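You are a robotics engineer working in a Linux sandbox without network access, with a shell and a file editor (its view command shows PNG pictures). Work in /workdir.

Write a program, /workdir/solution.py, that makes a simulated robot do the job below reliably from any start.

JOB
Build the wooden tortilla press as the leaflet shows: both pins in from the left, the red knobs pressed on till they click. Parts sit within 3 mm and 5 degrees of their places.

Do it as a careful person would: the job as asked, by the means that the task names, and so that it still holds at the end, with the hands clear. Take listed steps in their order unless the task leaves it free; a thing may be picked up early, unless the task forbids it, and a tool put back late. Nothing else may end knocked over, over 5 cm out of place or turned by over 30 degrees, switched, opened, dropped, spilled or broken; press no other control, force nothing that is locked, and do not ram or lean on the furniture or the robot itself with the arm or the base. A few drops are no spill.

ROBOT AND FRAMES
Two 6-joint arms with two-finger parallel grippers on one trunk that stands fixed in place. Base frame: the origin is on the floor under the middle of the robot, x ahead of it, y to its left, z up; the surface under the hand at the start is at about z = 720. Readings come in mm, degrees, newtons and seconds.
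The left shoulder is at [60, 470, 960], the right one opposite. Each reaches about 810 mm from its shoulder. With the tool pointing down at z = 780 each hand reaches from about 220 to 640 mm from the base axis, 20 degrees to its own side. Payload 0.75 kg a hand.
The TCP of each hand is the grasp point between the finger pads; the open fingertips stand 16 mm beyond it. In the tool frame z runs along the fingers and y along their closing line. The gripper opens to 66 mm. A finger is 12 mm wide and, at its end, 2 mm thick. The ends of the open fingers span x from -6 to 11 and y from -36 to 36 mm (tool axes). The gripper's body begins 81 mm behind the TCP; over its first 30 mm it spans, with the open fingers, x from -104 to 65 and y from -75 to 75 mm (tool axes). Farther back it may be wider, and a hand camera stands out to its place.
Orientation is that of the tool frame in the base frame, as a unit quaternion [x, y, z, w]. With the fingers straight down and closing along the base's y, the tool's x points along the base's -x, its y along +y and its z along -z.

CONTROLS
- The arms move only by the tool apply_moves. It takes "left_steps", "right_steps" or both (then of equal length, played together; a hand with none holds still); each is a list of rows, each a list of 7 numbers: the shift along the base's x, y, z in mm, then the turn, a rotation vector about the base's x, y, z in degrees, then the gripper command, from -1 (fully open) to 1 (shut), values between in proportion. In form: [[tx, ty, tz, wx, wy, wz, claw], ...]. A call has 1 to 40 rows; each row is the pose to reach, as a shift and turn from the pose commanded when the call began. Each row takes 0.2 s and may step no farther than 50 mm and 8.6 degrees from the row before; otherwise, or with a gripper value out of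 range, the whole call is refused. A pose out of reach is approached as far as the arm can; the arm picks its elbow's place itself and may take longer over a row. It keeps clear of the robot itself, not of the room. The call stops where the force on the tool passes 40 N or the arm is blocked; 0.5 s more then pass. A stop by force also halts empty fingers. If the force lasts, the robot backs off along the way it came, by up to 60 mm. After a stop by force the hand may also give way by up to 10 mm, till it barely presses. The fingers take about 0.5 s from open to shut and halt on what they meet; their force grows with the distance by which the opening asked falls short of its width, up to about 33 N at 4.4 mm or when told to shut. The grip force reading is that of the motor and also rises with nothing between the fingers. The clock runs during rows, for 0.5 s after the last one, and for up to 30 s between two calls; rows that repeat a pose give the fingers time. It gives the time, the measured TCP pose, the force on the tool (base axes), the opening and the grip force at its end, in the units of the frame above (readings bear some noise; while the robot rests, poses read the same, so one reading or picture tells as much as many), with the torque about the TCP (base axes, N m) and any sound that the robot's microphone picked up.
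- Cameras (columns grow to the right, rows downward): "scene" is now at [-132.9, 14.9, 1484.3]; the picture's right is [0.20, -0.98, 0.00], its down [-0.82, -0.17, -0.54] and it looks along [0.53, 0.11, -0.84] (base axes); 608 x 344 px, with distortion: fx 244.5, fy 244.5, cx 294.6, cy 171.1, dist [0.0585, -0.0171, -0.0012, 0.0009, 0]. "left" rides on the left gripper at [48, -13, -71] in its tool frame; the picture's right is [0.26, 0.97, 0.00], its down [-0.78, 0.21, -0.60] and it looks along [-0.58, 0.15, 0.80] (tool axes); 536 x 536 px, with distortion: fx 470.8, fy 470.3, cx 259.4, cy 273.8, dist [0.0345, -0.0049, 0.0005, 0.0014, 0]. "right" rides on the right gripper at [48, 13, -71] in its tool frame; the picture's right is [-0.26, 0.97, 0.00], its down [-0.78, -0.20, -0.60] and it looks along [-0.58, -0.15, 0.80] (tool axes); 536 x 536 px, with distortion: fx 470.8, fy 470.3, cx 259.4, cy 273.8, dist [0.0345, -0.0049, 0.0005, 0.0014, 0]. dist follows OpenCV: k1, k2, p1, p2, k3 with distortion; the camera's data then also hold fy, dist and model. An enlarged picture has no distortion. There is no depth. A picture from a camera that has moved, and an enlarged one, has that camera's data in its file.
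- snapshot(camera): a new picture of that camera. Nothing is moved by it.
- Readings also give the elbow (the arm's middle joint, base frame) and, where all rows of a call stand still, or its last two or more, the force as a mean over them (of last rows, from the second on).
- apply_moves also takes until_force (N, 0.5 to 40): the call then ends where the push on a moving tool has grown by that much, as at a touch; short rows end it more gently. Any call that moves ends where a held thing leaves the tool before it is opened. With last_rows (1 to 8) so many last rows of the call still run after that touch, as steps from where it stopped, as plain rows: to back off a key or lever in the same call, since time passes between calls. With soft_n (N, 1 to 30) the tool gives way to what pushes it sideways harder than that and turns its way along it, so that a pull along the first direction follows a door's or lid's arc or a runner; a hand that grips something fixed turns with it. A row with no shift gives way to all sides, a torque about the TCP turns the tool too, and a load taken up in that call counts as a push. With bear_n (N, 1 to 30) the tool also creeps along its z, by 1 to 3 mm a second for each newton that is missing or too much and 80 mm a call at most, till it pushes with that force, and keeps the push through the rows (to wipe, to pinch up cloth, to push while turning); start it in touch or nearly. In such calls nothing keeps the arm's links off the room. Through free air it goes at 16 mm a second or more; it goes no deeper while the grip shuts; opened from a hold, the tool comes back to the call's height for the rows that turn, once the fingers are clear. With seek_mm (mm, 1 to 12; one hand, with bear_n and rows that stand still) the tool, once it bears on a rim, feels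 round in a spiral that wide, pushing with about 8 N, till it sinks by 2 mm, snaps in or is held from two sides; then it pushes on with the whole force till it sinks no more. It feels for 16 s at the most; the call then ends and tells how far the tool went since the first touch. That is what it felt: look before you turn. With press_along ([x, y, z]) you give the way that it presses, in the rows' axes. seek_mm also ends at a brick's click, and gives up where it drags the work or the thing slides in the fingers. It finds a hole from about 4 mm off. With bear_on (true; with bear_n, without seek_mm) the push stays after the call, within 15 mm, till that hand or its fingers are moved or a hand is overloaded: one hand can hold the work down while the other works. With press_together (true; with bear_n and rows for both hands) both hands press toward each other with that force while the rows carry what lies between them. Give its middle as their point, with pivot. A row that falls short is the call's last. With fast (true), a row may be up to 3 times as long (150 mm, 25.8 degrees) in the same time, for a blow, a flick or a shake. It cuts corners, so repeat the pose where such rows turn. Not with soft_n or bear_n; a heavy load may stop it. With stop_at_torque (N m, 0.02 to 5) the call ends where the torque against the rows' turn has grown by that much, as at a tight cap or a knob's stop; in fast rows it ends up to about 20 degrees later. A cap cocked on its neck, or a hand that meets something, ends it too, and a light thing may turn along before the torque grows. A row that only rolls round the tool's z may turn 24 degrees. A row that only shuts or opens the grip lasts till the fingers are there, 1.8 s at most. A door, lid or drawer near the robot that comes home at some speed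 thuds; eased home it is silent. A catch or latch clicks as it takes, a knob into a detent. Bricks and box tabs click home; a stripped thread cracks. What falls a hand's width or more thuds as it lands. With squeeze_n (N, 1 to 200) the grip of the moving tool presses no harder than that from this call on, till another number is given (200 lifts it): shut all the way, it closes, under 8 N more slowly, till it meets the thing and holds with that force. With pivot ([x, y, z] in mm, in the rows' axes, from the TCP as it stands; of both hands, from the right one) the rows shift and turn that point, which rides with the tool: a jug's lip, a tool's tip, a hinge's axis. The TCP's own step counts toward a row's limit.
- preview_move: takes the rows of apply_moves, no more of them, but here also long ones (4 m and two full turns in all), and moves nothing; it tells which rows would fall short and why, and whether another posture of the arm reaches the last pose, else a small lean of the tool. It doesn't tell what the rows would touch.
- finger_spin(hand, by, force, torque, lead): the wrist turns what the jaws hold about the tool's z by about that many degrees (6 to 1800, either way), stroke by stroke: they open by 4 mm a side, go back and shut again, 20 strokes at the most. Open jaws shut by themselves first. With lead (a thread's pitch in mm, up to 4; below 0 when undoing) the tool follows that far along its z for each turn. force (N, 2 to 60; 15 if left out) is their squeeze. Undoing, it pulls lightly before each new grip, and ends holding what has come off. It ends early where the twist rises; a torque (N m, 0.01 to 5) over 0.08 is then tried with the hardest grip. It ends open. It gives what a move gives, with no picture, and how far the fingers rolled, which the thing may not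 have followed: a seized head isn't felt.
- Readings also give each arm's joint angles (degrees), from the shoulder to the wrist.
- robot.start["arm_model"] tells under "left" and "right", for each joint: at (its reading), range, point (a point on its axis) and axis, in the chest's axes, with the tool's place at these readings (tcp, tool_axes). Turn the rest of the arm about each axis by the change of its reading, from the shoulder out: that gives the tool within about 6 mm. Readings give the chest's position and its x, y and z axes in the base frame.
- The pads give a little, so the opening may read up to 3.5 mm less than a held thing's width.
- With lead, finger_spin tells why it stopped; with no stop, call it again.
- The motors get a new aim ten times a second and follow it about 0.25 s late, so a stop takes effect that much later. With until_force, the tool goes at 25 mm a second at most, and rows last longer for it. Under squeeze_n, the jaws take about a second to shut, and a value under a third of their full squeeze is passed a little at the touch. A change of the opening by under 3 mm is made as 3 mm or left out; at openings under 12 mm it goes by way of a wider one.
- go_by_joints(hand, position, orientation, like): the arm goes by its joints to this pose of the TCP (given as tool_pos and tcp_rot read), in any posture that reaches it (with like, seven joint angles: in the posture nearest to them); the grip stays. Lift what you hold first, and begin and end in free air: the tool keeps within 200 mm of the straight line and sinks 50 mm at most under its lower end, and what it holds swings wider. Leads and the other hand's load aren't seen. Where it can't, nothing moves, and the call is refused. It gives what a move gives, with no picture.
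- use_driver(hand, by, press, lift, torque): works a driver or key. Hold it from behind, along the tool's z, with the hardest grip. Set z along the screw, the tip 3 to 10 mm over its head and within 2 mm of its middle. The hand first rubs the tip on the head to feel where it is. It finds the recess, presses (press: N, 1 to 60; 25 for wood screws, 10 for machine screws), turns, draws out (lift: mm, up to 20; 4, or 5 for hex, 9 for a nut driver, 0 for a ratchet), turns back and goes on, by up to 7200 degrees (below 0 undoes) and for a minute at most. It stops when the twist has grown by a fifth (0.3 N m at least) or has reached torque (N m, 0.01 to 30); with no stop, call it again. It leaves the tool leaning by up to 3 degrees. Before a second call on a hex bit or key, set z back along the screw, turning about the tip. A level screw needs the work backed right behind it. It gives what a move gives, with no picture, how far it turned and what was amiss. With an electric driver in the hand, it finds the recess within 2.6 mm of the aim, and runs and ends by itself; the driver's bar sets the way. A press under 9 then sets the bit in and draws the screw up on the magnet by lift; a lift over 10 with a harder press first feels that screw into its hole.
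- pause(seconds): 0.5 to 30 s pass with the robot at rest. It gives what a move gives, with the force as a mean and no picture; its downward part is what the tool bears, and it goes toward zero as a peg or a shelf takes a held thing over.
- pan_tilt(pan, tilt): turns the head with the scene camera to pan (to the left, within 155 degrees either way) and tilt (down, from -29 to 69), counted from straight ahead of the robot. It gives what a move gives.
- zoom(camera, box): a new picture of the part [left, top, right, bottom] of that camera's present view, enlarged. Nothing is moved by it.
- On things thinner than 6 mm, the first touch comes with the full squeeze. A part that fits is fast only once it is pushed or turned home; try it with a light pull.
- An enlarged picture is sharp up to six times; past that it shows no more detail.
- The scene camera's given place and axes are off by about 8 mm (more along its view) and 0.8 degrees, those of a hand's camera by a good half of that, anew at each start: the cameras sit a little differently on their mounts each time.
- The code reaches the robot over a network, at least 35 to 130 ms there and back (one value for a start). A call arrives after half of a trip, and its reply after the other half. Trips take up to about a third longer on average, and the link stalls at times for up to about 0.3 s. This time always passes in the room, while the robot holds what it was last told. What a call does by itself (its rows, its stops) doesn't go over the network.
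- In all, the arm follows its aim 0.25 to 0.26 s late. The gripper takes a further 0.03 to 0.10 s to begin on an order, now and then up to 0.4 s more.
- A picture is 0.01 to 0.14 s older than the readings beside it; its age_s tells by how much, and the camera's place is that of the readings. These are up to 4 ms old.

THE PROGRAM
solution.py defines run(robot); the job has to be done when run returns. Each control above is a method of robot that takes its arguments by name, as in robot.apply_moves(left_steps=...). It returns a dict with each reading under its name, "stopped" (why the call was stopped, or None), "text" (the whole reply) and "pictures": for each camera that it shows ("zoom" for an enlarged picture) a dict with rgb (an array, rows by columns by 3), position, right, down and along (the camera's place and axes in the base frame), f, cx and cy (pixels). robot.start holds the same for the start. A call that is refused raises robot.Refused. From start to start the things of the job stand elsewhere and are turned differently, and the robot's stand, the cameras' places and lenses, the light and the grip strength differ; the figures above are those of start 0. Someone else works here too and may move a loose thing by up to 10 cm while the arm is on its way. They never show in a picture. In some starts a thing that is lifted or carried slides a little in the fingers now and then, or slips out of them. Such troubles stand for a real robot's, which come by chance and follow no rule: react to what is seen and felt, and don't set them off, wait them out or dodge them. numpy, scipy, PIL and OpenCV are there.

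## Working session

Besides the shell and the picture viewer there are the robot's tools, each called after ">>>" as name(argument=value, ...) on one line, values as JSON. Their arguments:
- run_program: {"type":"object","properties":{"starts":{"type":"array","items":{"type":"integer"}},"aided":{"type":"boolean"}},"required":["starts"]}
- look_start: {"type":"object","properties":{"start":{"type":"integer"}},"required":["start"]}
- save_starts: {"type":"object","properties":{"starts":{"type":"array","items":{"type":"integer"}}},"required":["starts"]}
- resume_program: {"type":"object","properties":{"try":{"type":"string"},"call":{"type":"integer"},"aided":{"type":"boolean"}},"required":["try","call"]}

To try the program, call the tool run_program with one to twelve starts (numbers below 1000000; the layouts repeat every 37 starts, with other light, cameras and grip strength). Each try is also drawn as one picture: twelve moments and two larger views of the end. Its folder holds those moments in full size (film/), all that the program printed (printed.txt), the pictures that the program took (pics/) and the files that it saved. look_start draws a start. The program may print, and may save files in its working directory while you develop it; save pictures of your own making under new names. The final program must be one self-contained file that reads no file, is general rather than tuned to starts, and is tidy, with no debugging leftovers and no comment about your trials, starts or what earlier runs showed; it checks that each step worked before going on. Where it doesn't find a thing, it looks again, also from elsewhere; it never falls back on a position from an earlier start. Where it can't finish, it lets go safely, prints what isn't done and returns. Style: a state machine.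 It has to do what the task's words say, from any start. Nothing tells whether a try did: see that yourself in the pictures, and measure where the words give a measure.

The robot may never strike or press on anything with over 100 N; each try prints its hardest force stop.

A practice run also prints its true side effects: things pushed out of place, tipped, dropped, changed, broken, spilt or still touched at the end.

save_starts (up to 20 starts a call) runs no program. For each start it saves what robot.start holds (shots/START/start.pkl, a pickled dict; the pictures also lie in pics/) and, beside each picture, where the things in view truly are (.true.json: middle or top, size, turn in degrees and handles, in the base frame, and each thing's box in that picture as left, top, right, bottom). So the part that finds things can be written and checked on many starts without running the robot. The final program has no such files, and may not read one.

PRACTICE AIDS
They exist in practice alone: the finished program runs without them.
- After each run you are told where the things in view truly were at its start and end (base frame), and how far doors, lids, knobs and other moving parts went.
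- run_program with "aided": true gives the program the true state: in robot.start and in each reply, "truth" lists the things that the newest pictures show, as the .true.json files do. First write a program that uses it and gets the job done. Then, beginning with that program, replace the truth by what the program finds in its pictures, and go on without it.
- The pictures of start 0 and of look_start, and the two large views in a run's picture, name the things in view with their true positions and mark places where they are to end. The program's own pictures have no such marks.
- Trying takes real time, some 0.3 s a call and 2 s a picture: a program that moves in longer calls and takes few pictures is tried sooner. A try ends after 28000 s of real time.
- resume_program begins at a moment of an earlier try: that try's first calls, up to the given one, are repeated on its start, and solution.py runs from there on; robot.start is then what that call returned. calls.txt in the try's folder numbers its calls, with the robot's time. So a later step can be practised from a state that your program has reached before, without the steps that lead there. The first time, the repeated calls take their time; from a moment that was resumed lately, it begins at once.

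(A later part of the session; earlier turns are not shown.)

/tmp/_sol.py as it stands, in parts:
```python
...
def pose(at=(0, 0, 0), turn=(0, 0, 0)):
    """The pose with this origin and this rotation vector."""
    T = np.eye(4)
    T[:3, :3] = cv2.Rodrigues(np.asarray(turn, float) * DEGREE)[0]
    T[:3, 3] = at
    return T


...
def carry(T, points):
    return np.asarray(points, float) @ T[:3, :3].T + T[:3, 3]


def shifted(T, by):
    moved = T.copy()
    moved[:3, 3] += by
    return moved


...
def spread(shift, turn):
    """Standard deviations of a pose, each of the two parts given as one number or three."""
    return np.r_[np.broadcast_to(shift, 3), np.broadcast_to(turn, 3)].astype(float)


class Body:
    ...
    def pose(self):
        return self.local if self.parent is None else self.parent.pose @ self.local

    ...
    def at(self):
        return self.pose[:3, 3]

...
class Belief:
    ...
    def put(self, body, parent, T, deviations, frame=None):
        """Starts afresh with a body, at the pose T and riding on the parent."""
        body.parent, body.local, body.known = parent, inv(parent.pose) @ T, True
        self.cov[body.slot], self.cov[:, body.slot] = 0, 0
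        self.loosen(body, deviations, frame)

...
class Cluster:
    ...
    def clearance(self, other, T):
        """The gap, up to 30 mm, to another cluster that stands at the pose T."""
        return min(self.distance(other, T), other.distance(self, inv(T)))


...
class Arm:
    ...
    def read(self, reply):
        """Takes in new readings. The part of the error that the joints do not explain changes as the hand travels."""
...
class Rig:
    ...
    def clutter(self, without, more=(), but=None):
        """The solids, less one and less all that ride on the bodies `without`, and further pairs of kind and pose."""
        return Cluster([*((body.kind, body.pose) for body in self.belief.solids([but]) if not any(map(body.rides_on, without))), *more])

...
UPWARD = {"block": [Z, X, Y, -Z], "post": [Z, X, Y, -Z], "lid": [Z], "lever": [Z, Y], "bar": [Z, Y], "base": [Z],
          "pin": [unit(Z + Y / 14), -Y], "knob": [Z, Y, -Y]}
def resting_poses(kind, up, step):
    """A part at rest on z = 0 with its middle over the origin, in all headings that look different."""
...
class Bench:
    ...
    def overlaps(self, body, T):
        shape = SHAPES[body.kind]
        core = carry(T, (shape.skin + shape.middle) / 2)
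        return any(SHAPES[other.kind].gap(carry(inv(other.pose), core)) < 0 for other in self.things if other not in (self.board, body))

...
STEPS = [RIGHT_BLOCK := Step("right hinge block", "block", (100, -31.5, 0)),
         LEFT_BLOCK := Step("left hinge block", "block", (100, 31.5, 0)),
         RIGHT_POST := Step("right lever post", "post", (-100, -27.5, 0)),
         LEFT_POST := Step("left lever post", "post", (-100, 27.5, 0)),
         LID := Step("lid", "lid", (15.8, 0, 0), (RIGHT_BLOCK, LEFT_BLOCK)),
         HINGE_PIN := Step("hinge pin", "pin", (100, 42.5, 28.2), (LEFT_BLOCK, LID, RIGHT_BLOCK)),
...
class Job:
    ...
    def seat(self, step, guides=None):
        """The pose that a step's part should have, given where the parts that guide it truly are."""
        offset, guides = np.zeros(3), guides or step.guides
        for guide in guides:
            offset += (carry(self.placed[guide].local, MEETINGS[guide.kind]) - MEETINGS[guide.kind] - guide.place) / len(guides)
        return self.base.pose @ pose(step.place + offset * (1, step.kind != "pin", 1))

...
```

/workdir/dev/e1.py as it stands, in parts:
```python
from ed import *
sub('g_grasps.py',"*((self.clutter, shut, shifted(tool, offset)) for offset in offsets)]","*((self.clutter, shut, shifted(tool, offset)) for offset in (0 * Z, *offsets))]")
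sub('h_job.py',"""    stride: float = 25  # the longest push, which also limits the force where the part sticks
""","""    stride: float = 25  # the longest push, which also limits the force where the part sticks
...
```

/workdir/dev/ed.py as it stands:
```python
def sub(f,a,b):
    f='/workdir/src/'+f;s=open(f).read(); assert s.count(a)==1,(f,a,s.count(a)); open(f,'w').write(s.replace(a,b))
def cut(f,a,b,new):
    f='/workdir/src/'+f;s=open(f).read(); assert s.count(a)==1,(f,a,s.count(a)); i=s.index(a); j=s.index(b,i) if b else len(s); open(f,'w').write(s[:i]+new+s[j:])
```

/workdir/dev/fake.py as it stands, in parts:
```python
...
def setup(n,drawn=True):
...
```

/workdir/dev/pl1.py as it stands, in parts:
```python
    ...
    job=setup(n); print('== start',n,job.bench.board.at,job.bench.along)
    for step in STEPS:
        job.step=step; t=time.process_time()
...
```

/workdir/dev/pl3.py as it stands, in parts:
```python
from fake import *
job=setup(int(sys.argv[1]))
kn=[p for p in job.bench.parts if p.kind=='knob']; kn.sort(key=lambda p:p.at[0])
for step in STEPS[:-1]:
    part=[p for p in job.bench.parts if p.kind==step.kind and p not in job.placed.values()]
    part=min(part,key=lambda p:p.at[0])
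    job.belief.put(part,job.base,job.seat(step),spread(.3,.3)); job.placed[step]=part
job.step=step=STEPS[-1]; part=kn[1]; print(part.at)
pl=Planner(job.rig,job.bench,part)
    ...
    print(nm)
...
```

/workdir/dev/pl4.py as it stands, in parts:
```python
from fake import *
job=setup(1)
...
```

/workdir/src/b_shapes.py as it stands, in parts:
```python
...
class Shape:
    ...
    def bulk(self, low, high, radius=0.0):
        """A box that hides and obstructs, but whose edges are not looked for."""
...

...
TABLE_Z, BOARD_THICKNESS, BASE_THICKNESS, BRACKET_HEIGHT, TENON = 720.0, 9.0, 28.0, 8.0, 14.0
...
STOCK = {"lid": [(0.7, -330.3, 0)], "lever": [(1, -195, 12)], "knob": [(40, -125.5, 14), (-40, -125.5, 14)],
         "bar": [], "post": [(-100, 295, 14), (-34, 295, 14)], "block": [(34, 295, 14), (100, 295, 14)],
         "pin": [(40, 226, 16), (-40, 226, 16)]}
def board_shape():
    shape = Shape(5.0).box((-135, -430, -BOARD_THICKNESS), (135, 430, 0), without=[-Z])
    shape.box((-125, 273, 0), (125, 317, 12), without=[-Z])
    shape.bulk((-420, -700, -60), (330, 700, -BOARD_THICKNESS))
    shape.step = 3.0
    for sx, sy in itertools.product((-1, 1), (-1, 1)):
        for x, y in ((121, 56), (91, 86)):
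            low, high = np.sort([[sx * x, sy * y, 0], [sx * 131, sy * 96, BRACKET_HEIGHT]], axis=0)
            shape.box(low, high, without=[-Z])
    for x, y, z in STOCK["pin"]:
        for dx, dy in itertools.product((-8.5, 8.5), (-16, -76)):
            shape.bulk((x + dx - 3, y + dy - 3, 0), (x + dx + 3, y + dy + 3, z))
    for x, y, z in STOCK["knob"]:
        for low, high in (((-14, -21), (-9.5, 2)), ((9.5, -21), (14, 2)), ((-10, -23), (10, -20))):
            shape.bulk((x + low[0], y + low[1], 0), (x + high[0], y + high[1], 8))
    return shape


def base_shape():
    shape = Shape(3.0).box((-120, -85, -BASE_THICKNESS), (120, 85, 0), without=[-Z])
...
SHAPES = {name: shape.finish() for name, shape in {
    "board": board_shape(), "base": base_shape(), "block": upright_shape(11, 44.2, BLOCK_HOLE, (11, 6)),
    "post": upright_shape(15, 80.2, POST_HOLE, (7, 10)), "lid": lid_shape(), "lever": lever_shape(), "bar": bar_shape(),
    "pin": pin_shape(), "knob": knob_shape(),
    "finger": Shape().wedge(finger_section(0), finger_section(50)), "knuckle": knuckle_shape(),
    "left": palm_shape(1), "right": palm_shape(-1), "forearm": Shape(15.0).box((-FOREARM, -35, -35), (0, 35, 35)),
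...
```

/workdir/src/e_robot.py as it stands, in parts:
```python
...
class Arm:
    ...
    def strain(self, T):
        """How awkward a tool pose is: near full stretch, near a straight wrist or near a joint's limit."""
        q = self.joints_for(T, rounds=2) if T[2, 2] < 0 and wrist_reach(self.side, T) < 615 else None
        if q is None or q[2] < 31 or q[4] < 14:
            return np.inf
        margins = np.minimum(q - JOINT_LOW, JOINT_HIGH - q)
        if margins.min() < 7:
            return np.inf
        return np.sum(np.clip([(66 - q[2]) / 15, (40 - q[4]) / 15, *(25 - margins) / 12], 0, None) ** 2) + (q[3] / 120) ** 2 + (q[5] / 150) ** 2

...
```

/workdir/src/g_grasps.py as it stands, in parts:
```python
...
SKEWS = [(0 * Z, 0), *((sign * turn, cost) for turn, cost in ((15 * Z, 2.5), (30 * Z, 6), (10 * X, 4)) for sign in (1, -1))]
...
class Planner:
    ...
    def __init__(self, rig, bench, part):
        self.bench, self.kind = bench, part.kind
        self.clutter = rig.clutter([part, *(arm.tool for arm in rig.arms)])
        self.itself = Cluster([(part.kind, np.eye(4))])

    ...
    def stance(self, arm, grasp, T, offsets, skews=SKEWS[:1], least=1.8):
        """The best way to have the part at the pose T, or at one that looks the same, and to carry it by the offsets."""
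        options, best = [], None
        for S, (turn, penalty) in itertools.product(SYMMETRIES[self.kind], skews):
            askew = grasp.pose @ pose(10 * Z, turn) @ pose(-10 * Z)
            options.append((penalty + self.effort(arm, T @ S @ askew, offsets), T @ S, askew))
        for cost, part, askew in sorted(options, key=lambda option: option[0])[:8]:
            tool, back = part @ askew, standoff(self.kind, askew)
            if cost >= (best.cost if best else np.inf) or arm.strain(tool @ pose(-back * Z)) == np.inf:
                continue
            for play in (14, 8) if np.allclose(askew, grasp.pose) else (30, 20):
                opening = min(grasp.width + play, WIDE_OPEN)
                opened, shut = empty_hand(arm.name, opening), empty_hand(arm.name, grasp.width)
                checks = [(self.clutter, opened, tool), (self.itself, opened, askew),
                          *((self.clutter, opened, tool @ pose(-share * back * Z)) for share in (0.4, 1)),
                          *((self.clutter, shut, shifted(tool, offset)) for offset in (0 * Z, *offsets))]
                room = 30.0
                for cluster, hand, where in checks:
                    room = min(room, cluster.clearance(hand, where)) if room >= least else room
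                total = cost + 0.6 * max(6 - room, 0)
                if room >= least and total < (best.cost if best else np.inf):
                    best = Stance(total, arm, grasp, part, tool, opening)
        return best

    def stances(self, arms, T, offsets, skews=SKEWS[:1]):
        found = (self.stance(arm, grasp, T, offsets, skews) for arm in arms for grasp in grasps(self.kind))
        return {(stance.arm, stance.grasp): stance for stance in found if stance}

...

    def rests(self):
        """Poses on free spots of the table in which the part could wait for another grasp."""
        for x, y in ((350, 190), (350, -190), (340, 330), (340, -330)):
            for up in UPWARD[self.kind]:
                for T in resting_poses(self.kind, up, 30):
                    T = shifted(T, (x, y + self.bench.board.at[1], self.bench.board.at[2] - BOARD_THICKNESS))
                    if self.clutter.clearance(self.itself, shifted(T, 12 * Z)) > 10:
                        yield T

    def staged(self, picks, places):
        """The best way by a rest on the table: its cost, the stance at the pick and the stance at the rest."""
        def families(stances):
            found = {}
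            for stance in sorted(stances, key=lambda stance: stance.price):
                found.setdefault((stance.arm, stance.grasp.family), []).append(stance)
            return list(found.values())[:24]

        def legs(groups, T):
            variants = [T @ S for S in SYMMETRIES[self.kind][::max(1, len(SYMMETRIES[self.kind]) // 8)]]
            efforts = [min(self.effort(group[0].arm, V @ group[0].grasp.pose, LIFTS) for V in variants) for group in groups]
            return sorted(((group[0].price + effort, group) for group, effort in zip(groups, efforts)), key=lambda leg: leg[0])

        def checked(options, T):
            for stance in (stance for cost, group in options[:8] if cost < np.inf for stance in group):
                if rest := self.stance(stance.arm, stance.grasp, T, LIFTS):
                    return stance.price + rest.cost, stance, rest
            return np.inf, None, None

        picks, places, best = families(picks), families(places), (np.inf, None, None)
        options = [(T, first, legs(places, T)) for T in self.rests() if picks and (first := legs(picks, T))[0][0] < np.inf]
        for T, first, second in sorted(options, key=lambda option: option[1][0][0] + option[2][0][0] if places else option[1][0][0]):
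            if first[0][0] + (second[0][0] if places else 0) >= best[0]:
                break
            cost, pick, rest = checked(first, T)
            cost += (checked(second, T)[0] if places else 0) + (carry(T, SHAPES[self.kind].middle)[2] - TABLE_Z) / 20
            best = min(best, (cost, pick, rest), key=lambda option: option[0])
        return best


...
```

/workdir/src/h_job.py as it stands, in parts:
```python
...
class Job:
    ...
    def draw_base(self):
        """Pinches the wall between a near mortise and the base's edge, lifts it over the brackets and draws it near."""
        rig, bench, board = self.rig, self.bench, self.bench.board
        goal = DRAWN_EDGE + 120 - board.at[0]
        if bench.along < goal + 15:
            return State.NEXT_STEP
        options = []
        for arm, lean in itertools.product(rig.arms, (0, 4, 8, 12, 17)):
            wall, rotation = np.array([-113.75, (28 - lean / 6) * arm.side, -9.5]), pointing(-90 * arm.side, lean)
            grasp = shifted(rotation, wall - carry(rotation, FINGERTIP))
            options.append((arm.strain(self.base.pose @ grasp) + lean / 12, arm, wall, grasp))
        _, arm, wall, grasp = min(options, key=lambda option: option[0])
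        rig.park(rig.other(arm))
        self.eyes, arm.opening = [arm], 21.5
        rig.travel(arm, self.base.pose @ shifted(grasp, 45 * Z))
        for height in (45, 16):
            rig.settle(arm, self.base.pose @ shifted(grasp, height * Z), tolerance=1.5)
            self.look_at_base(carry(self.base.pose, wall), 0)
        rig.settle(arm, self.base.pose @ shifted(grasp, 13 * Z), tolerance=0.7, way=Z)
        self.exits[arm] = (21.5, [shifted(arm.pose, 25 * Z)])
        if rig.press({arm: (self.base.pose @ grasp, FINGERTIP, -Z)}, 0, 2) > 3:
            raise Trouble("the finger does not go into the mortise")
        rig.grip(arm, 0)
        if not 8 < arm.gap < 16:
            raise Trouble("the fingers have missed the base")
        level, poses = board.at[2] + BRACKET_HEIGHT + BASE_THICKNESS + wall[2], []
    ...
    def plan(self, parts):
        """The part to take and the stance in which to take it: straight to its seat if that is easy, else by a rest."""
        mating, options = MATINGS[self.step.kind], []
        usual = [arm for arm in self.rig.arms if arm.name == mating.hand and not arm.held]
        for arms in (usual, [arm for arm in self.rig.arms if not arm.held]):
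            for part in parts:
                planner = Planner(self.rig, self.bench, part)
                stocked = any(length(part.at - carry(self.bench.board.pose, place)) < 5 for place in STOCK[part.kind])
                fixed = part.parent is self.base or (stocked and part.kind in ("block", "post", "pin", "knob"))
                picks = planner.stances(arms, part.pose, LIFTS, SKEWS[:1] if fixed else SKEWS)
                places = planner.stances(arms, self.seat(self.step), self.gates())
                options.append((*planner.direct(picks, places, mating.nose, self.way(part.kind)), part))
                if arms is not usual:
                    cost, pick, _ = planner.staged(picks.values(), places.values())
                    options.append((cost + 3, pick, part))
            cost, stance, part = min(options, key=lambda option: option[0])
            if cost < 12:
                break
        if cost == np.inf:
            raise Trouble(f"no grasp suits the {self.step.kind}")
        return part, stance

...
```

View /workdir/m.png

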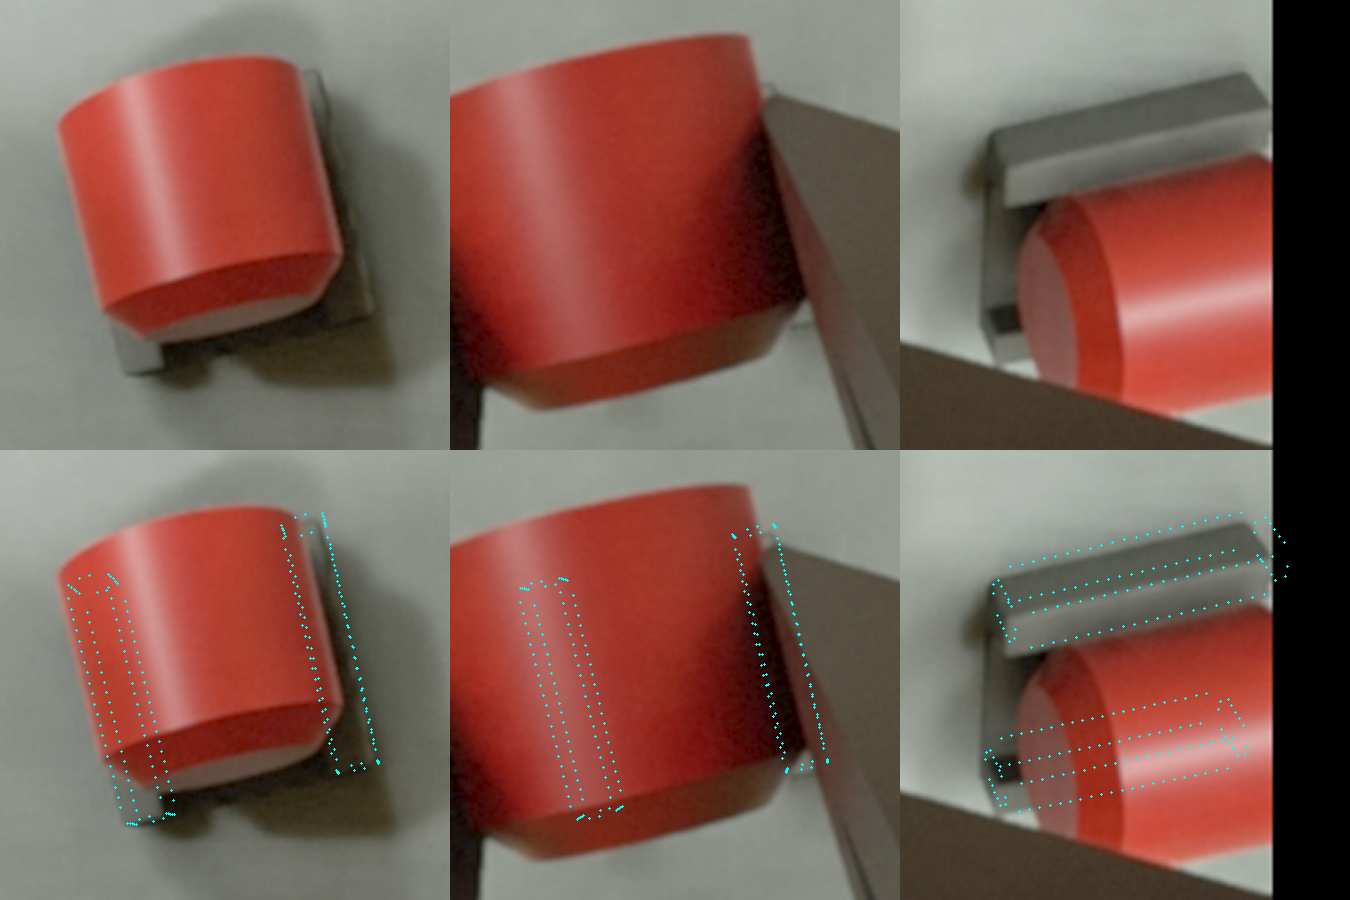

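```bash
cd /workdir/dev; cat > e2.py <<'E'
from ed import *
cut('b_shapes.py',"        for low, high in (((-14, -21), (-9.5, 2))","    return shape\n\n\ndef base_shape","""        for dx in (-10.1, 10.1):
            shape.bulk((x + dx - 1.9, y - 21, 0), (x + dx + 1.9, y + 1.5, 6.8))
""")
sub('e_robot.py',"if margins.min() < 7:","if margins.min() < 4.5:")
sub('g_grasps.py',"total = cost + 0.6 * max(6 - room, 0)\n                if room >= least","total = cost + 0.6 * max(6 - room, 0) + 2 * max(2 - room, 0)\n                if room >= least")
sub('g_grasps.py',"""    def stances(self, arms, T, offsets, skews=SKEWS[:1]):
        found = (self.stance(arm, grasp, T, offsets, skews) for""","""    def stances(self, arms, T, offsets, skews=SKEWS[:1], least=1.8):
        found = (self.stance(arm, grasp, T, offsets, skews, least) for""")
sub('h_job.py',"SKEWS[:1] if fixed else SKEWS)","SKEWS[:1] if fixed else SKEWS, least=0.6)")
E
python3 e2.py; python3 pl4.py; python3 pl3.py 1 | sed '/^place/,$d'
```

```text
z [ 0.    0.26 -0.97] x [0.   0.97 0.26] [ 0.  -9.6 -1.4]
    -2 h  28 l 33 2.4 open 1.5 -0.4 shut -1.8
    -4 h  17 l 61 5.2 open -19.1 -19.1 shut -19.1
z [ 0.    0.5  -0.87] x [0.   0.87 0.5 ] [ 0.  -9.2 -1.3]
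    -1 h  66 l 33 3.6 open 4.4 1.5 shut 0.2
    -2 h  49 l 41 3.0 open -2.6 -2.4 shut -1.8
z [ 0.    0.26 -0.97] x [ 0.   -0.97 -0.26] [ 0.  -9.6 -1.4]
    -2 h  28 l 33 1.9 open 1.5 -0.4 shut -1.8
    -4 h  17 l 61 4.7 open -14.9 -14.9 shut -14.9
z [ 0.    0.5  -0.87] x [ 0.   -0.87 -0.5 ] [ 0.  -9.2 -1.3]
    -1 h  66 l 33 3.6 open 4.4 1.5 shut 0.2
    -2 h  49 l 41 3.2 open 0.5 -0.9 shut -1.8
[ 625.  -115.5  743. ]
pick
   right w 19 z [0. 0. 1.] x [1. 0. 0.] tip [  0. -10.   8.] cost 4.7 h   0 l 45 33
   right w 19 z [0. 0. 1.] x [1. 0. 0.] tip [  0. -10.   6.] cost 3.6 h   0 l 45 33
   right w 19 z [0. 0. 1.] x [1. 0. 0.] tip [  0. -10.   4.] cost 3.9 h   0 l 45 33
   right w 19 z [0. 0. 1.] x [1. 0. 0.] tip [  0. -10.   2.] cost 3.2 h   0 l 45 33
   right w 19 z [0.26 0.   0.97] x [ 0.97  0.   -0.26] tip [  2. -10.   8.] cost 4.7 h   0 l 45 33
   right w 19 z [0.26 0.   0.97] x [ 0.97  0.   -0.26] tip [  1. -10.   5.] cost 3.6 h   0 l 45 33
   right w 19 z [0.26 0.   0.97] x [ 0.97  0.   -0.26] tip [  1. -10.   3.] cost 3.9 h   0 l 45 33
   right w 19 z [0.26 0.   0.97] x [ 0.97  0.   -0.26] tip [  0. -10.   1.] cost 3.2 h   0 l 45 33
   right w 19 z [0.5  0.   0.87] x [ 0.87  0.   -0.5 ] tip [  4. -10.   7.] cost 4.7 h   0 l 45 33
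   right w 19 z [0.5  0.   0.87] x [ 0.87  0.   -0.5 ] tip [  3. -10.   5.] cost 3.6 h   0 l 45 33
   right w 19 z [0.5  0.   0.87] x [ 0.87  0.   -0.5 ] tip [  2. -10.   3.] cost 3.9 h   0 l 45 33
   right w 19 z [0.5  0.   0.87] x [ 0.87  0.   -0.5 ] tip [  1. -10.   1.] cost 3.2 h   0 l 45 33
   right w 19 z [0.71 0.   0.71] x [ 0.71  0.   -0.71] tip [  6. -10.   6.] cost 4.7 h   0 l 45 33
   right w 19 z [0.71 0.   0.71] x [ 0.71  0.   -0.71] tip [  4. -10.   4.] cost 3.6 h   0 l 45 33
   right w 19 z [0.71 0.   0.71] x [ 0.71  0.   -0.71] tip [  2. -10.   2.] cost 3.9 h   0 l 45 33
   right w 19 z [0.71 0.   0.71] x [ 0.71  0.   -0.71] tip [  1. -10.   1.] cost 3.2 h   0 l 45 33
   right w 19 z [0.87 0.   0.5 ] x [ 0.5   0.   -0.87] tip [  7. -10.   4.] cost 4.7 h   0 l 45 33
   right w 19 z [0.87 0.   0.5 ] x [ 0.5   0.   -0.87] tip [  5. -10.   3.] cost 3.6 h   0 l 45 33
   right w 19 z [0.87 0.   0.5 ] x [ 0.5   0.   -0.87] tip [  3. -10.   2.] cost 3.9 h   0 l 45 33
   right w 19 z [0.87 0.   0.5 ] x [ 0.5   0.   -0.87] tip [  1. -10.   1.] cost 3.2 h   0 l 45 33
   right w 19 z [0.97 0.   0.26] x [ 0.26  0.   -0.97] tip [  8. -10.   2.] cost 4.7 h   0 l 45 33
   right w 19 z [0.97 0.   0.26] x [ 0.26  0.   -0.97] tip [  5. -10.   1.] cost 3.6 h   0 l 45 33
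   right w 19 z [0.97 0.   0.26] x [ 0.26  0.   -0.97] tip [  3. -10.   1.] cost 3.9 h   0 l 45 33
   right w 19 z [0.97 0.   0.26] x [ 0.26  0.   -0.97] tip [  1. -10.   0.] cost 3.2 h   0 l 45 33
   right w 19 z [1. 0. 0.] x [ 0.  0. -1.] tip [  8. -10.   0.] cost 4.7 h   0 l 45 33
   right w 19 z [1. 0. 0.] x [ 0.  0. -1.] tip [  6. -10.   0.] cost 3.6 h   0 l 45 33
   right w 19 z [1. 0. 0.] x [ 0.  0. -1.] tip [  4. -10.   0.] cost 3.9 h   0 l 45 33
   right w 19 z [1. 0. 0.] x [ 0.  0. -1.] tip [  2. -10.   0.] cost 3.2 h   0 l 45 33
   right w 19 z [ 0.97  0.   -0.26] x [-0.26  0.   -0.97] tip [  8. -10.  -2.] cost 4.7 h   0 l 45 33
   right w 19 z [ 0.97  0.   -0.26] x [-0.26  0.   -0.97] tip [  5. -10.  -1.] cost 3.6 h   0 l 45 33
   right w 19 z [ 0.97  0.   -0.26] x [-0.26  0.   -0.97] tip [  3. -10.  -1.] cost 3.9 h   0 l 45 33
   right w 19 z [ 0.97  0.   -0.26] x [-0.26  0.   -0.97] tip [  1. -10.  -0.] cost 3.2 h   0 l 45 33
   right w 19 z [ 0.87  0.   -0.5 ] x [-0.5   0.   -0.87] tip [  7. -10.  -4.] cost 4.7 h   0 l 45 33
   right w 19 z [ 0.87  0.   -0.5 ] x [-0.5   0.   -0.87] tip [  5. -10.  -3.] cost 3.6 h   0 l 45 33
   right w 19 z [ 0.87  0.   -0.5 ] x [-0.5   0.   -0.87] tip [  3. -10.  -2.] cost 3.9 h   0 l 45 33
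   right w 19 z [ 0.87  0.   -0.5 ] x [-0.5   0.   -0.87] tip [  1. -10.  -1.] cost 3.2 h   0 l 45 33
   right w 19 z [ 0.71  0.   -0.71] x [-0.71  0.   -0.71] tip [  6. -10.  -6.] cost 4.7 h   0 l 45 33
   right w 19 z [ 0.71  0.   -0.71] x [-0.71  0.   -0.71] tip [  4. -10.  -4.] cost 3.6 h   0 l 45 33
   right w 19 z [ 0.71  0.   -0.71] x [-0.71  0.   -0.71] tip [  2. -10.  -2.] cost 3.9 h   0 l 45 33
   right w 19 z [ 0.71  0.   -0.71] x [-0.71  0.   -0.71] tip [  1. -10.  -1.] cost 3.2 h   0 l 45 33
   right w 19 z [ 0.5   0.   -0.87] x [-0.87  0.   -0.5 ] tip [  4. -10.  -7.] cost 4.7 h   0 l 45 33
   right w 19 z [ 0.5   0.   -0.87] x [-0.87  0.   -0.5 ] tip [  3. -10.  -5.] cost 3.6 h   0 l 45 33
   right w 19 z [ 0.5   0.   -0.87] x [-0.87  0.   -0.5 ] tip [  2. -10.  -3.] cost 3.9 h   0 l 45 33
   right w 19 z [ 0.5   0.   -0.87] x [-0.87  0.   -0.5 ] tip [  1. -10.  -1.] cost 3.2 h   0 l 45 33
   right w 19 z [ 0.26  0.   -0.97] x [-0.97  0.   -0.26] tip [  2. -10.  -8.] cost 4.7 h   0 l 45 33
   right w 19 z [ 0.26  0.   -0.97] x [-0.97  0.   -0.26] tip [  1. -10.  -5.] cost 3.6 h   0 l 45 33
   right w 19 z [ 0.26  0.   -0.97] x [-0.97  0.   -0.26] tip [  1. -10.  -3.] cost 3.9 h   0 l 45 33
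   right w 19 z [ 0.26  0.   -0.97] x [-0.97  0.   -0.26] tip [  0. -10.  -1.] cost 3.2 h   0 l 45 33
   right w 19 z [ 0.  0. -1.] x [-1.  0. -0.] tip [  0. -10.  -8.] cost 4.7 h   0 l 45 33
   right w 19 z [ 0.  0. -1.] x [-1.  0. -0.] tip [  0. -10.  -6.] cost 3.6 h   0 l 45 33
   right w 19 z [ 0.  0. -1.] x [-1.  0. -0.] tip [  0. -10.  -4.] cost 3.9 h   0 l 45 33
   right w 19 z [ 0.  0. -1.] x [-1.  0. -0.] tip [  0. -10.  -2.] cost 3.2 h   0 l 45 33
   right w 19 z [-0.26  0.   -0.97] x [-0.97  0.    0.26] tip [ -2. -10.  -8.] cost 4.7 h   0 l 45 33
   right w 19 z [-0.26  0.   -0.97] x [-0.97  0.    0.26] tip [ -1. -10.  -5.] cost 3.6 h   0 l 45 33
   right w 19 z [-0.26  0.   -0.97] x [-0.97  0.    0.26] tip [ -1. -10.  -3.] cost 3.9 h   0 l 45 33
   right w 19 z [-0.26  0.   -0.97] x [-0.97  0.    0.26] tip [ -0. -10.  -1.] cost 3.2 h   0 l 45 33
   right w 19 z [-0.5   0.   -0.87] x [-0.87  0.    0.5 ] tip [ -4. -10.  -7.] cost 4.7 h   0 l 45 33
   right w 19 z [-0.5   0.   -0.87] x [-0.87  0.    0.5 ] tip [ -3. -10.  -5.] cost 3.6 h   0 l 45 33
   right w 19 z [-0.5   0.   -0.87] x [-0.87  0.    0.5 ] tip [ -2. -10.  -3.] cost 3.9 h   0 l 45 33
   right w 19 z [-0.5   0.   -0.87] x [-0.87  0.    0.5 ] tip [ -1. -10.  -1.] cost 3.2 h   0 l 45 33
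   right w 19 z [-0.71  0.   -0.71] x [-0.71  0.    0.71] tip [ -6. -10.  -6.] cost 4.7 h   0 l 45 33
   right w 19 z [-0.71  0.   -0.71] x [-0.71  0.    0.71] tip [ -4. -10.  -4.] cost 3.6 h   0 l 45 33
   right w 19 z [-0.71  0.   -0.71] x [-0.71  0.    0.71] tip [ -2. -10.  -2.] cost 3.9 h   0 l 45 33
   right w 19 z [-0.71  0.   -0.71] x [-0.71  0.    0.71] tip [ -1. -10.  -1.] cost 3.2 h   0 l 45 33
   right w 19 z [-0.87  0.   -0.5 ] x [-0.5   0.    0.87] tip [ -7. -10.  -4.] cost 4.7 h   0 l 45 33
   right w 19 z [-0.87  0.   -0.5 ] x [-0.5   0.    0.87] tip [ -5. -10.  -3.] cost 3.6 h   0 l 45 33
   right w 19 z [-0.87  0.   -0.5 ] x [-0.5   0.    0.87] tip [ -3. -10.  -2.] cost 3.9 h   0 l 45 33
   right w 19 z [-0.87  0.   -0.5 ] x [-0.5   0.    0.87] tip [ -1. -10.  -1.] cost 3.2 h   0 l 45 33
   right w 19 z [-0.97  0.   -0.26] x [-0.26  0.    0.97] tip [ -8. -10.  -2.] cost 4.7 h   0 l 45 33
   right w 19 z [-0.97  0.   -0.26] x [-0.26  0.    0.97] tip [ -5. -10.  -1.] cost 3.6 h   0 l 45 33
   right w 19 z [-0.97  0.   -0.26] x [-0.26  0.    0.97] tip [ -3. -10.  -1.] cost 3.9 h   0 l 45 33
   right w 19 z [-0.97  0.   -0.26] x [-0.26  0.    0.97] tip [ -1. -10.  -0.] cost 3.2 h   0 l 45 33
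   right w 19 z [-1.  0. -0.] x [-0.  0.  1.] tip [ -8. -10.  -0.] cost 4.7 h   0 l 45 33
   right w 19 z [-1.  0. -0.] x [-0.  0.  1.] tip [ -6. -10.  -0.] cost 3.6 h   0 l 45 33
   right w 19 z [-1.  0. -0.] x [-0.  0.  1.] tip [ -4. -10.  -0.] cost 3.9 h   0 l 45 33
   right w 19 z [-1.  0. -0.] x [-0.  0.  1.] tip [ -2. -10.  -0.] cost 3.2 h   0 l 45 33
   right w 19 z [-0.97  0.    0.26] x [0.26 0.   0.97] tip [ -8. -10.   2.] cost 4.7 h   0 l 45 33
   right w 19 z [-0.97  0.    0.26] x [0.26 0.   0.97] tip [ -5. -10.   1.] cost 3.6 h   0 l 45 33
   right w 19 z [-0.97  0.    0.26] x [0.26 0.   0.97] tip [ -3. -10.   1.] cost 3.9 h   0 l 45 33
   right w 19 z [-0.97  0.    0.26] x [0.26 0.   0.97] tip [ -1. -10.   0.] cost 3.2 h   0 l 45 33
   right w 19 z [-0.87  0.    0.5 ] x [0.5  0.   0.87] tip [ -7. -10.   4.] cost 4.7 h   0 l 45 33
   right w 19 z [-0.87  0.    0.5 ] x [0.5  0.   0.87] tip [ -5. -10.   3.] cost 3.6 h   0 l 45 33
   right w 19 z [-0.87  0.    0.5 ] x [0.5  0.   0.87] tip [ -3. -10.   2.] cost 3.9 h   0 l 45 33
   right w 19 z [-0.87  0.    0.5 ] x [0.5  0.   0.87] tip [ -1. -10.   1.] cost 3.2 h   0 l 45 33
   right w 19 z [-0.71  0.    0.71] x [0.71 0.   0.71] tip [ -6. -10.   6.] cost 4.7 h   0 l 45 33
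   right w 19 z [-0.71  0.    0.71] x [0.71 0.   0.71] tip [ -4. -10.   4.] cost 3.6 h   0 l 45 33
   right w 19 z [-0.71  0.    0.71] x [0.71 0.   0.71] tip [ -2. -10.   2.] cost 3.9 h   0 l 45 33
   right w 19 z [-0.71  0.    0.71] x [0.71 0.   0.71] tip [ -1. -10.   1.] cost 3.2 h   0 l 45 33
   right w 19 z [-0.5   0.    0.87] x [0.87 0.   0.5 ] tip [ -4. -10.   7.] cost 4.7 h   0 l 45 33
   right w 19 z [-0.5   0.    0.87] x [0.87 0.   0.5 ] tip [ -3. -10.   5.] cost 3.6 h   0 l 45 33
   right w 19 z [-0.5   0.    0.87] x [0.87 0.   0.5 ] tip [ -2. -10.   3.] cost 3.9 h   0 l 45 33
   right w 19 z [-0.5   0.    0.87] x [0.87 0.   0.5 ] tip [ -1. -10.   1.] cost 3.2 h   0 l 45 33
   right w 19 z [-0.26  0.    0.97] x [0.97 0.   0.26] tip [ -2. -10.   8.] cost 4.7 h   0 l 45 33
   right w 19 z [-0.26  0.    0.97] x [0.97 0.   0.26] tip [ -1. -10.   5.] cost 3.6 h   0 l 45 33
   right w 19 z [-0.26  0.    0.97] x [0.97 0.   0.26] tip [ -1. -10.   3.] cost 3.9 h   0 l 45 33
   right w 19 z [-0.26  0.    0.97] x [0.97 0.   0.26] tip [ -0. -10.   1.] cost 3.2 h   0 l 45 33
   right w 19 z [0. 0. 1.] x [-1.  0.  0.] tip [  0. -10.   8.] cost 5.1 h   0 l 45 33
   right w 19 z [0. 0. 1.] x [-1.  0.  0.] tip [  0. -10.   6.] cost 4.3 h   0 l 45 33
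   right w 19 z [0. 0. 1.] x [-1.  0.  0.] tip [  0. -10.   4.] cost 4.4 h   0 l 45 33
   right w 19 z [0. 0. 1.] x [-1.  0.  0.] tip [  0. -10.   2.] cost 3.5 h   0 l 45 33
   right w 19 z [0.26 0.   0.97] x [-0.97  0.    0.26] tip [  2. -10.   8.] cost 5.1 h   0 l 45 33
   right w 19 z [0.26 0.   0.97] x [-0.97  0.    0.26] tip [  1. -10.   5.] cost 4.3 h   0 l 45 33
   right w 19 z [0.26 0.   0.97] x [-0.97  0.    0.26] tip [  1. -10.   3.] cost 4.4 h   0 l 45 33
   right w 19 z [0.26 0.   0.97] x [-0.97  0.    0.26] tip [  0. -10.   1.] cost 3.5 h   0 l 45 33
   right w 19 z [0.5  0.   0.87] x [-0.87  0.    0.5 ] tip [  4. -10.   7.] cost 5.1 h   0 l 45 33
   right w 19 z [0.5  0.   0.87] x [-0.87  0.    0.5 ] tip [  3. -10.   5.] cost 4.3 h   0 l 45 33
   right w 19 z [0.5  0.   0.87] x [-0.87  0.    0.5 ] tip [  2. -10.   3.] cost 4.4 h   0 l 45 33
   right w 19 z [0.5  0.   0.87] x [-0.87  0.    0.5 ] tip [  1. -10.   1.] cost 3.5 h   0 l 45 33
   right w 19 z [0.71 0.   0.71] x [-0.71  0.    0.71] tip [  6. -10.   6.] cost 5.1 h   0 l 45 33
   right w 19 z [0.71 0.   0.71] x [-0.71  0.    0.71] tip [  4. -10.   4.] cost 4.3 h   0 l 45 33
   right w 19 z [0.71 0.   0.71] x [-0.71  0.    0.71] tip [  2. -10.   2.] cost 4.4 h   0 l 45 33
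   right w 19 z [0.71 0.   0.71] x [-0.71  0.    0.71] tip [  1. -10.   1.] cost 3.5 h   0 l 45 33
   right w 19 z [0.87 0.   0.5 ] x [-0.5   0.    0.87] tip [  7. -10.   4.] cost 5.1 h   0 l 45 33
   right w 19 z [0.87 0.   0.5 ] x [-0.5   0.    0.87] tip [  5. -10.   3.] cost 4.3 h   0 l 45 33
   right w 19 z [0.87 0.   0.5 ] x [-0.5   0.    0.87] tip [  3. -10.   2.] cost 4.4 h   0 l 45 33
   right w 19 z [0.87 0.   0.5 ] x [-0.5   0.    0.87] tip [  1. -10.   1.] cost 3.5 h   0 l 45 33
   right w 19 z [0.97 0.   0.26] x [-0.26  0.    0.97] tip [  8. -10.   2.] cost 5.1 h   0 l 45 33
   right w 19 z [0.97 0.   0.26] x [-0.26  0.    0.97] tip [  5. -10.   1.] cost 4.3 h   0 l 45 33
   right w 19 z [0.97 0.   0.26] x [-0.26  0.    0.97] tip [  3. -10.   1.] cost 4.4 h   0 l 45 33
   right w 19 z [0.97 0.   0.26] x [-0.26  0.    0.97] tip [  1. -10.   0.] cost 3.5 h   0 l 45 33
   right w 19 z [1. 0. 0.] x [-0.  0.  1.] tip [  8. -10.   0.] cost 5.1 h   0 l 45 33
   right w 19 z [1. 0. 0.] x [-0.  0.  1.] tip [  6. -10.   0.] cost 4.3 h   0 l 45 33
   right w 19 z [1. 0. 0.] x [-0.  0.  1.] tip [  4. -10.   0.] cost 4.4 h   0 l 45 33
   right w 19 z [1. 0. 0.] x [-0.  0.  1.] tip [  2. -10.   0.] cost 3.5 h   0 l 45 33
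   right w 19 z [ 0.97  0.   -0.26] x [0.26 0.   0.97] tip [  8. -10.  -2.] cost 5.1 h   0 l 45 33
   right w 19 z [ 0.97  0.   -0.26] x [0.26 0.   0.97] tip [  5. -10.  -1.] cost 4.3 h   0 l 45 33
   right w 19 z [ 0.97  0.   -0.26] x [0.26 0.   0.97] tip [  3. -10.  -1.] cost 4.4 h   0 l 45 33
   right w 19 z [ 0.97  0.   -0.26] x [0.26 0.   0.97] tip [  1. -10.  -0.] cost 3.5 h   0 l 45 33
   right w 19 z [ 0.87  0.   -0.5 ] x [0.5  0.   0.87] tip [  7. -10.  -4.] cost 5.1 h   0 l 45 33
   right w 19 z [ 0.87  0.   -0.5 ] x [0.5  0.   0.87] tip [  5. -10.  -3.] cost 4.3 h   0 l 45 33
   right w 19 z [ 0.87  0.   -0.5 ] x [0.5  0.   0.87] tip [  3. -10.  -2.] cost 4.4 h   0 l 45 33
   right w 19 z [ 0.87  0.   -0.5 ] x [0.5  0.   0.87] tip [  1. -10.  -1.] cost 3.5 h   0 l 45 33
   right w 19 z [ 0.71  0.   -0.71] x [0.71 0.   0.71] tip [  6. -10.  -6.] cost 5.1 h   0 l 45 33
   right w 19 z [ 0.71  0.   -0.71] x [0.71 0.   0.71] tip [  4. -10.  -4.] cost 4.3 h   0 l 45 33
   right w 19 z [ 0.71  0.   -0.71] x [0.71 0.   0.71] tip [  2. -10.  -2.] cost 4.4 h   0 l 45 33
   right w 19 z [ 0.71  0.   -0.71] x [0.71 0.   0.71] tip [  1. -10.  -1.] cost 3.5 h   0 l 45 33
   right w 19 z [ 0.5   0.   -0.87] x [0.87 0.   0.5 ] tip [  4. -10.  -7.] cost 5.1 h   0 l 45 33
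   right w 19 z [ 0.5   0.   -0.87] x [0.87 0.   0.5 ] tip [  3. -10.  -5.] cost 4.3 h   0 l 45 33
   right w 19 z [ 0.5   0.   -0.87] x [0.87 0.   0.5 ] tip [  2. -10.  -3.] cost 4.4 h   0 l 45 33
   right w 19 z [ 0.5   0.   -0.87] x [0.87 0.   0.5 ] tip [  1. -10.  -1.] cost 3.5 h   0 l 45 33
   right w 19 z [ 0.26  0.   -0.97] x [0.97 0.   0.26] tip [  2. -10.  -8.] cost 5.1 h   0 l 45 33
   right w 19 z [ 0.26  0.   -0.97] x [0.97 0.   0.26] tip [  1. -10.  -5.] cost 4.3 h   0 l 45 33
   right w 19 z [ 0.26  0.   -0.97] x [0.97 0.   0.26] tip [  1. -10.  -3.] cost 4.4 h   0 l 45 33
   right w 19 z [ 0.26  0.   -0.97] x [0.97 0.   0.26] tip [  0. -10.  -1.] cost 3.5 h   0 l 45 33
   right w 19 z [ 0.  0. -1.] x [1. 0. 0.] tip [  0. -10.  -8.] cost 5.1 h   0 l 45 33
   right w 19 z [ 0.  0. -1.] x [1. 0. 0.] tip [  0. -10.  -6.] cost 4.3 h   0 l 45 33
   right w 19 z [ 0.  0. -1.] x [1. 0. 0.] tip [  0. -10.  -4.] cost 4.4 h   0 l 45 33
   right w 19 z [ 0.  0. -1.] x [1. 0. 0.] tip [  0. -10.  -2.] cost 3.5 h   0 l 45 33
   right w 19 z [-0.26  0.   -0.97] x [ 0.97  0.   -0.26] tip [ -2. -10.  -8.] cost 5.1 h   0 l 45 33
   right w 19 z [-0.26  0.   -0.97] x [ 0.97  0.   -0.26] tip [ -1. -10.  -5.] cost 4.3 h   0 l 45 33
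   right w 19 z [-0.26  0.   -0.97] x [ 0.97  0.   -0.26] tip [ -1. -10.  -3.] cost 4.4 h   0 l 45 33
   right w 19 z [-0.26  0.   -0.97] x [ 0.97  0.   -0.26] tip [ -0. -10.  -1.] cost 3.5 h   0 l 45 33
   right w 19 z [-0.5   0.   -0.87] x [ 0.87  0.   -0.5 ] tip [ -4. -10.  -7.] cost 5.1 h   0 l 45 33
   right w 19 z [-0.5   0.   -0.87] x [ 0.87  0.   -0.5 ] tip [ -3. -10.  -5.] cost 4.3 h   0 l 45 33
   right w 19 z [-0.5   0.   -0.87] x [ 0.87  0.   -0.5 ] tip [ -2. -10.  -3.] cost 4.4 h   0 l 45 33
   right w 19 z [-0.5   0.   -0.87] x [ 0.87  0.   -0.5 ] tip [ -1. -10.  -1.] cost 3.5 h   0 l 45 33
   right w 19 z [-0.71  0.   -0.71] x [ 0.71  0.   -0.71] tip [ -6. -10.  -6.] cost 5.1 h   0 l 45 33
   right w 19 z [-0.71  0.   -0.71] x [ 0.71  0.   -0.71] tip [ -4. -10.  -4.] cost 4.3 h   0 l 45 33
   right w 19 z [-0.71  0.   -0.71] x [ 0.71  0.   -0.71] tip [ -2. -10.  -2.] cost 4.4 h   0 l 45 33
   right w 19 z [-0.71  0.   -0.71] x [ 0.71  0.   -0.71] tip [ -1. -10.  -1.] cost 3.5 h   0 l 45 33
   right w 19 z [-0.87  0.   -0.5 ] x [ 0.5   0.   -0.87] tip [ -7. -10.  -4.] cost 5.1 h   0 l 45 33
   right w 19 z [-0.87  0.   -0.5 ] x [ 0.5   0.   -0.87] tip [ -5. -10.  -3.] cost 4.3 h   0 l 45 33
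   right w 19 z [-0.87  0.   -0.5 ] x [ 0.5   0.   -0.87] tip [ -3. -10.  -2.] cost 4.4 h   0 l 45 33
   right w 19 z [-0.87  0.   -0.5 ] x [ 0.5   0.   -0.87] tip [ -1. -10.  -1.] cost 3.5 h   0 l 45 33
   right w 19 z [-0.97  0.   -0.26] x [ 0.26  0.   -0.97] tip [ -8. -10.  -2.] cost 5.1 h   0 l 45 33
   right w 19 z [-0.97  0.   -0.26] x [ 0.26  0.   -0.97] tip [ -5. -10.  -1.] cost 4.3 h   0 l 45 33
   right w 19 z [-0.97  0.   -0.26] x [ 0.26  0.   -0.97] tip [ -3. -10.  -1.] cost 4.4 h   0 l 45 33
   right w 19 z [-0.97  0.   -0.26] x [ 0.26  0.   -0.97] tip [ -1. -10.  -0.] cost 3.5 h   0 l 45 33
   right w 19 z [-1.  0. -0.] x [ 0.  0. -1.] tip [ -8. -10.  -0.] cost 5.1 h   0 l 45 33
   right w 19 z [-1.  0. -0.] x [ 0.  0. -1.] tip [ -6. -10.  -0.] cost 4.3 h   0 l 45 33
   right w 19 z [-1.  0. -0.] x [ 0.  0. -1.] tip [ -4. -10.  -0.] cost 4.4 h   0 l 45 33
   right w 19 z [-1.  0. -0.] x [ 0.  0. -1.] tip [ -2. -10.  -0.] cost 3.5 h   0 l 45 33
   right w 19 z [-0.97  0.    0.26] x [-0.26  0.   -0.97] tip [ -8. -10.   2.] cost 5.1 h   0 l 45 33
   right w 19 z [-0.97  0.    0.26] x [-0.26  0.   -0.97] tip [ -5. -10.   1.] cost 4.3 h   0 l 45 33
   right w 19 z [-0.97  0.    0.26] x [-0.26  0.   -0.97] tip [ -3. -10.   1.] cost 4.4 h   0 l 45 33
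   right w 19 z [-0.97  0.    0.26] x [-0.26  0.   -0.97] tip [ -1. -10.   0.] cost 3.5 h   0 l 45 33
   right w 19 z [-0.87  0.    0.5 ] x [-0.5   0.   -0.87] tip [ -7. -10.   4.] cost 5.1 h   0 l 45 33
   right w 19 z [-0.87  0.    0.5 ] x [-0.5   0.   -0.87] tip [ -5. -10.   3.] cost 4.3 h   0 l 45 33
   right w 19 z [-0.87  0.    0.5 ] x [-0.5   0.   -0.87] tip [ -3. -10.   2.] cost 4.4 h   0 l 45 33
   right w 19 z [-0.87  0.    0.5 ] x [-0.5   0.   -0.87] tip [ -1. -10.   1.] cost 3.5 h   0 l 45 33
   right w 19 z [-0.71  0.    0.71] x [-0.71  0.   -0.71] tip [ -6. -10.   6.] cost 5.1 h   0 l 45 33
   right w 19 z [-0.71  0.    0.71] x [-0.71  0.   -0.71] tip [ -4. -10.   4.] cost 4.3 h   0 l 45 33
   right w 19 z [-0.71  0.    0.71] x [-0.71  0.   -0.71] tip [ -2. -10.   2.] cost 4.4 h   0 l 45 33
   right w 19 z [-0.71  0.    0.71] x [-0.71  0.   -0.71] tip [ -1. -10.   1.] cost 3.5 h   0 l 45 33
   right w 19 z [-0.5   0.    0.87] x [-0.87  0.   -0.5 ] tip [ -4. -10.   7.] cost 5.1 h   0 l 45 33
   right w 19 z [-0.5   0.    0.87] x [-0.87  0.   -0.5 ] tip [ -3. -10.   5.] cost 4.3 h   0 l 45 33
   right w 19 z [-0.5   0.    0.87] x [-0.87  0.   -0.5 ] tip [ -2. -10.   3.] cost 4.4 h   0 l 45 33
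   right w 19 z [-0.5   0.    0.87] x [-0.87  0.   -0.5 ] tip [ -1. -10.   1.] cost 3.5 h   0 l 45 33
   right w 19 z [-0.26  0.    0.97] x [-0.97  0.   -0.26] tip [ -2. -10.   8.] cost 5.1 h   0 l 45 33
   right w 19 z [-0.26  0.    0.97] x [-0.97  0.   -0.26] tip [ -1. -10.   5.] cost 4.3 h   0 l 45 33
   right w 19 z [-0.26  0.    0.97] x [-0.97  0.   -0.26] tip [ -1. -10.   3.] cost 4.4 h   0 l 45 33
   right w 19 z [-0.26  0.    0.97] x [-0.97  0.   -0.26] tip [ -0. -10.   1.] cost 3.5 h   0 l 45 33
```

```bash
cd /workdir/dev; cat > e3.py <<'E'
from ed import *
sub('b_shapes.py',"""        for dx in (-10.1, 10.1):
            shape.bulk((x + dx - 1.9, y - 21, 0), (x + dx + 1.9, y + 1.5, 6.8))
""","""        for low, high, top in ((-12, -8.2, 6.8), (-8.2, 8.2, 3), (8.2, 12, 6.8)):
            shape.bulk((x + low, y - 21, 0), (x + high, y + 1.5, top))
""")
cut('g_grasps.py',"    def rests(self):","    def staged(",'''    def rests(self):
        """Poses in which the part could wait for another grasp, in an empty cradle or on the table, and how poor each is."""
        board, rolls = self.bench.board, self.kind in ("pin", "knob")
        for T in (board.pose @ pose(place) for place in STOCK[self.kind] if rolls):
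            if not self.bench.overlaps(self.part, T):
                yield T, 0.0
        for (x, y), up in itertools.product(((350, 190), (350, -190), (340, 330), (340, -330)), UPWARD[self.kind]):
            for T in resting_poses(self.kind, up, 30):
                penalty = carry(T, SHAPES[self.kind].middle)[2] / 20 + (4 if rolls and up[2] else 0)
                T = shifted(T, (x, y + board.at[1], board.at[2] - BOARD_THICKNESS))
                if self.clutter.clearance(self.itself, shifted(T, 12 * Z)) > 10:
                    yield T, penalty

''')
sub('g_grasps.py',"self.bench, self.kind = bench, part.kind","self.bench, self.part, self.kind = bench, part, part.kind")
cut('g_grasps.py',"        options = [(T, first, legs(places, T))","        return best\n\n\ndef touching",'''        options = []
        for T, penalty in self.rests():
            if picks and (first := legs(picks, T))[0][0] < np.inf:
                second = legs(places, T)
                options.append((penalty + first[0][0] + (second[0][0] if places else 0), penalty, T, first, second))
        for least, penalty, T, first, second in sorted(options, key=lambda option: option[0]):
            if least >= best[0]:
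                break
            cost, pick, rest = checked(first, T)
            cost += penalty + (checked(second, T)[0] if places else 0)
            best = min(best, (cost, pick, rest), key=lambda option: option[0])
''')
E
python3 e3.py; cat > pl3.py <<'E'
from fake import *
job=setup(int(sys.argv[1]))
for step in STEPS[:-1]:
    part=[p for p in job.bench.parts if p.kind==step.kind and p not in job.placed.values()]
    part=min(part,key=lambda p:p.at[0])
    job.belief.put(part,job.base,job.seat(step),spread(.3,.3)); job.placed[step]=part
STEPS[:]=STEPS[-1:]
src=open('pl1.py').read(); src=src[src.index('    for step in STEPS'):]
exec('if 1:\n'+src)
E
time python3 pl3.py 1; cat pl2.py
```

```text
lever knob         r pick 3.2+3.9 h   0 l 45 open 33 w19 at [ 625. -125.  743.] ASIDE tip [  1. -10.  -1.] cpu 28.1
lever knob         r pick 3.0+1.9 h  90 l 15 open 36 w22 at [ 545. -125.  743.] place 0.5 h  72 l 16 open 36 tip [  0. -10.   1.] cpu 58.5
from fake import *
job=setup(5); b=job.bench
part=[p for p in b.parts if p.kind=='block'][0]; print(part.middle)
other=[p for p in b.parts if p.kind=='block'][1]
job.belief.put(other,job.base,job.seat(STEPS[0]),spread(.3,.3)); job.placed[STEPS[0]]=other; job.step=STEPS[1]
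for yaw in range(-180,180,30):
    R=turned((yaw+90)*Z,90*X); job.belief.put(part,b.board,shifted(R,np.array([724,368,731.])-carry(R,SHAPES['block'].middle)),spread(.3,.3))
    pl=Planner(job.rig,b,part); picks=pl.stances([job.rig.left],part.pose,LIFTS,SKEWS)
    best=sorted(picks.values(),key=lambda s:s.cost+s.grasp.cost)[:3]
    try: p,s=job.plan([part]); r='%.1f %s w%d'%(s.cost,hl(s.tool),s.grasp.width)
    except Trouble: r='none'
    print(yaw,len(picks),[('%.1f+%.1f'%(s.cost,s.grasp.cost),hl(s.tool),s.grasp.width) for s in best],r)
real	0m58.841s
user	0m58.947s
sys	0m0.084s
```

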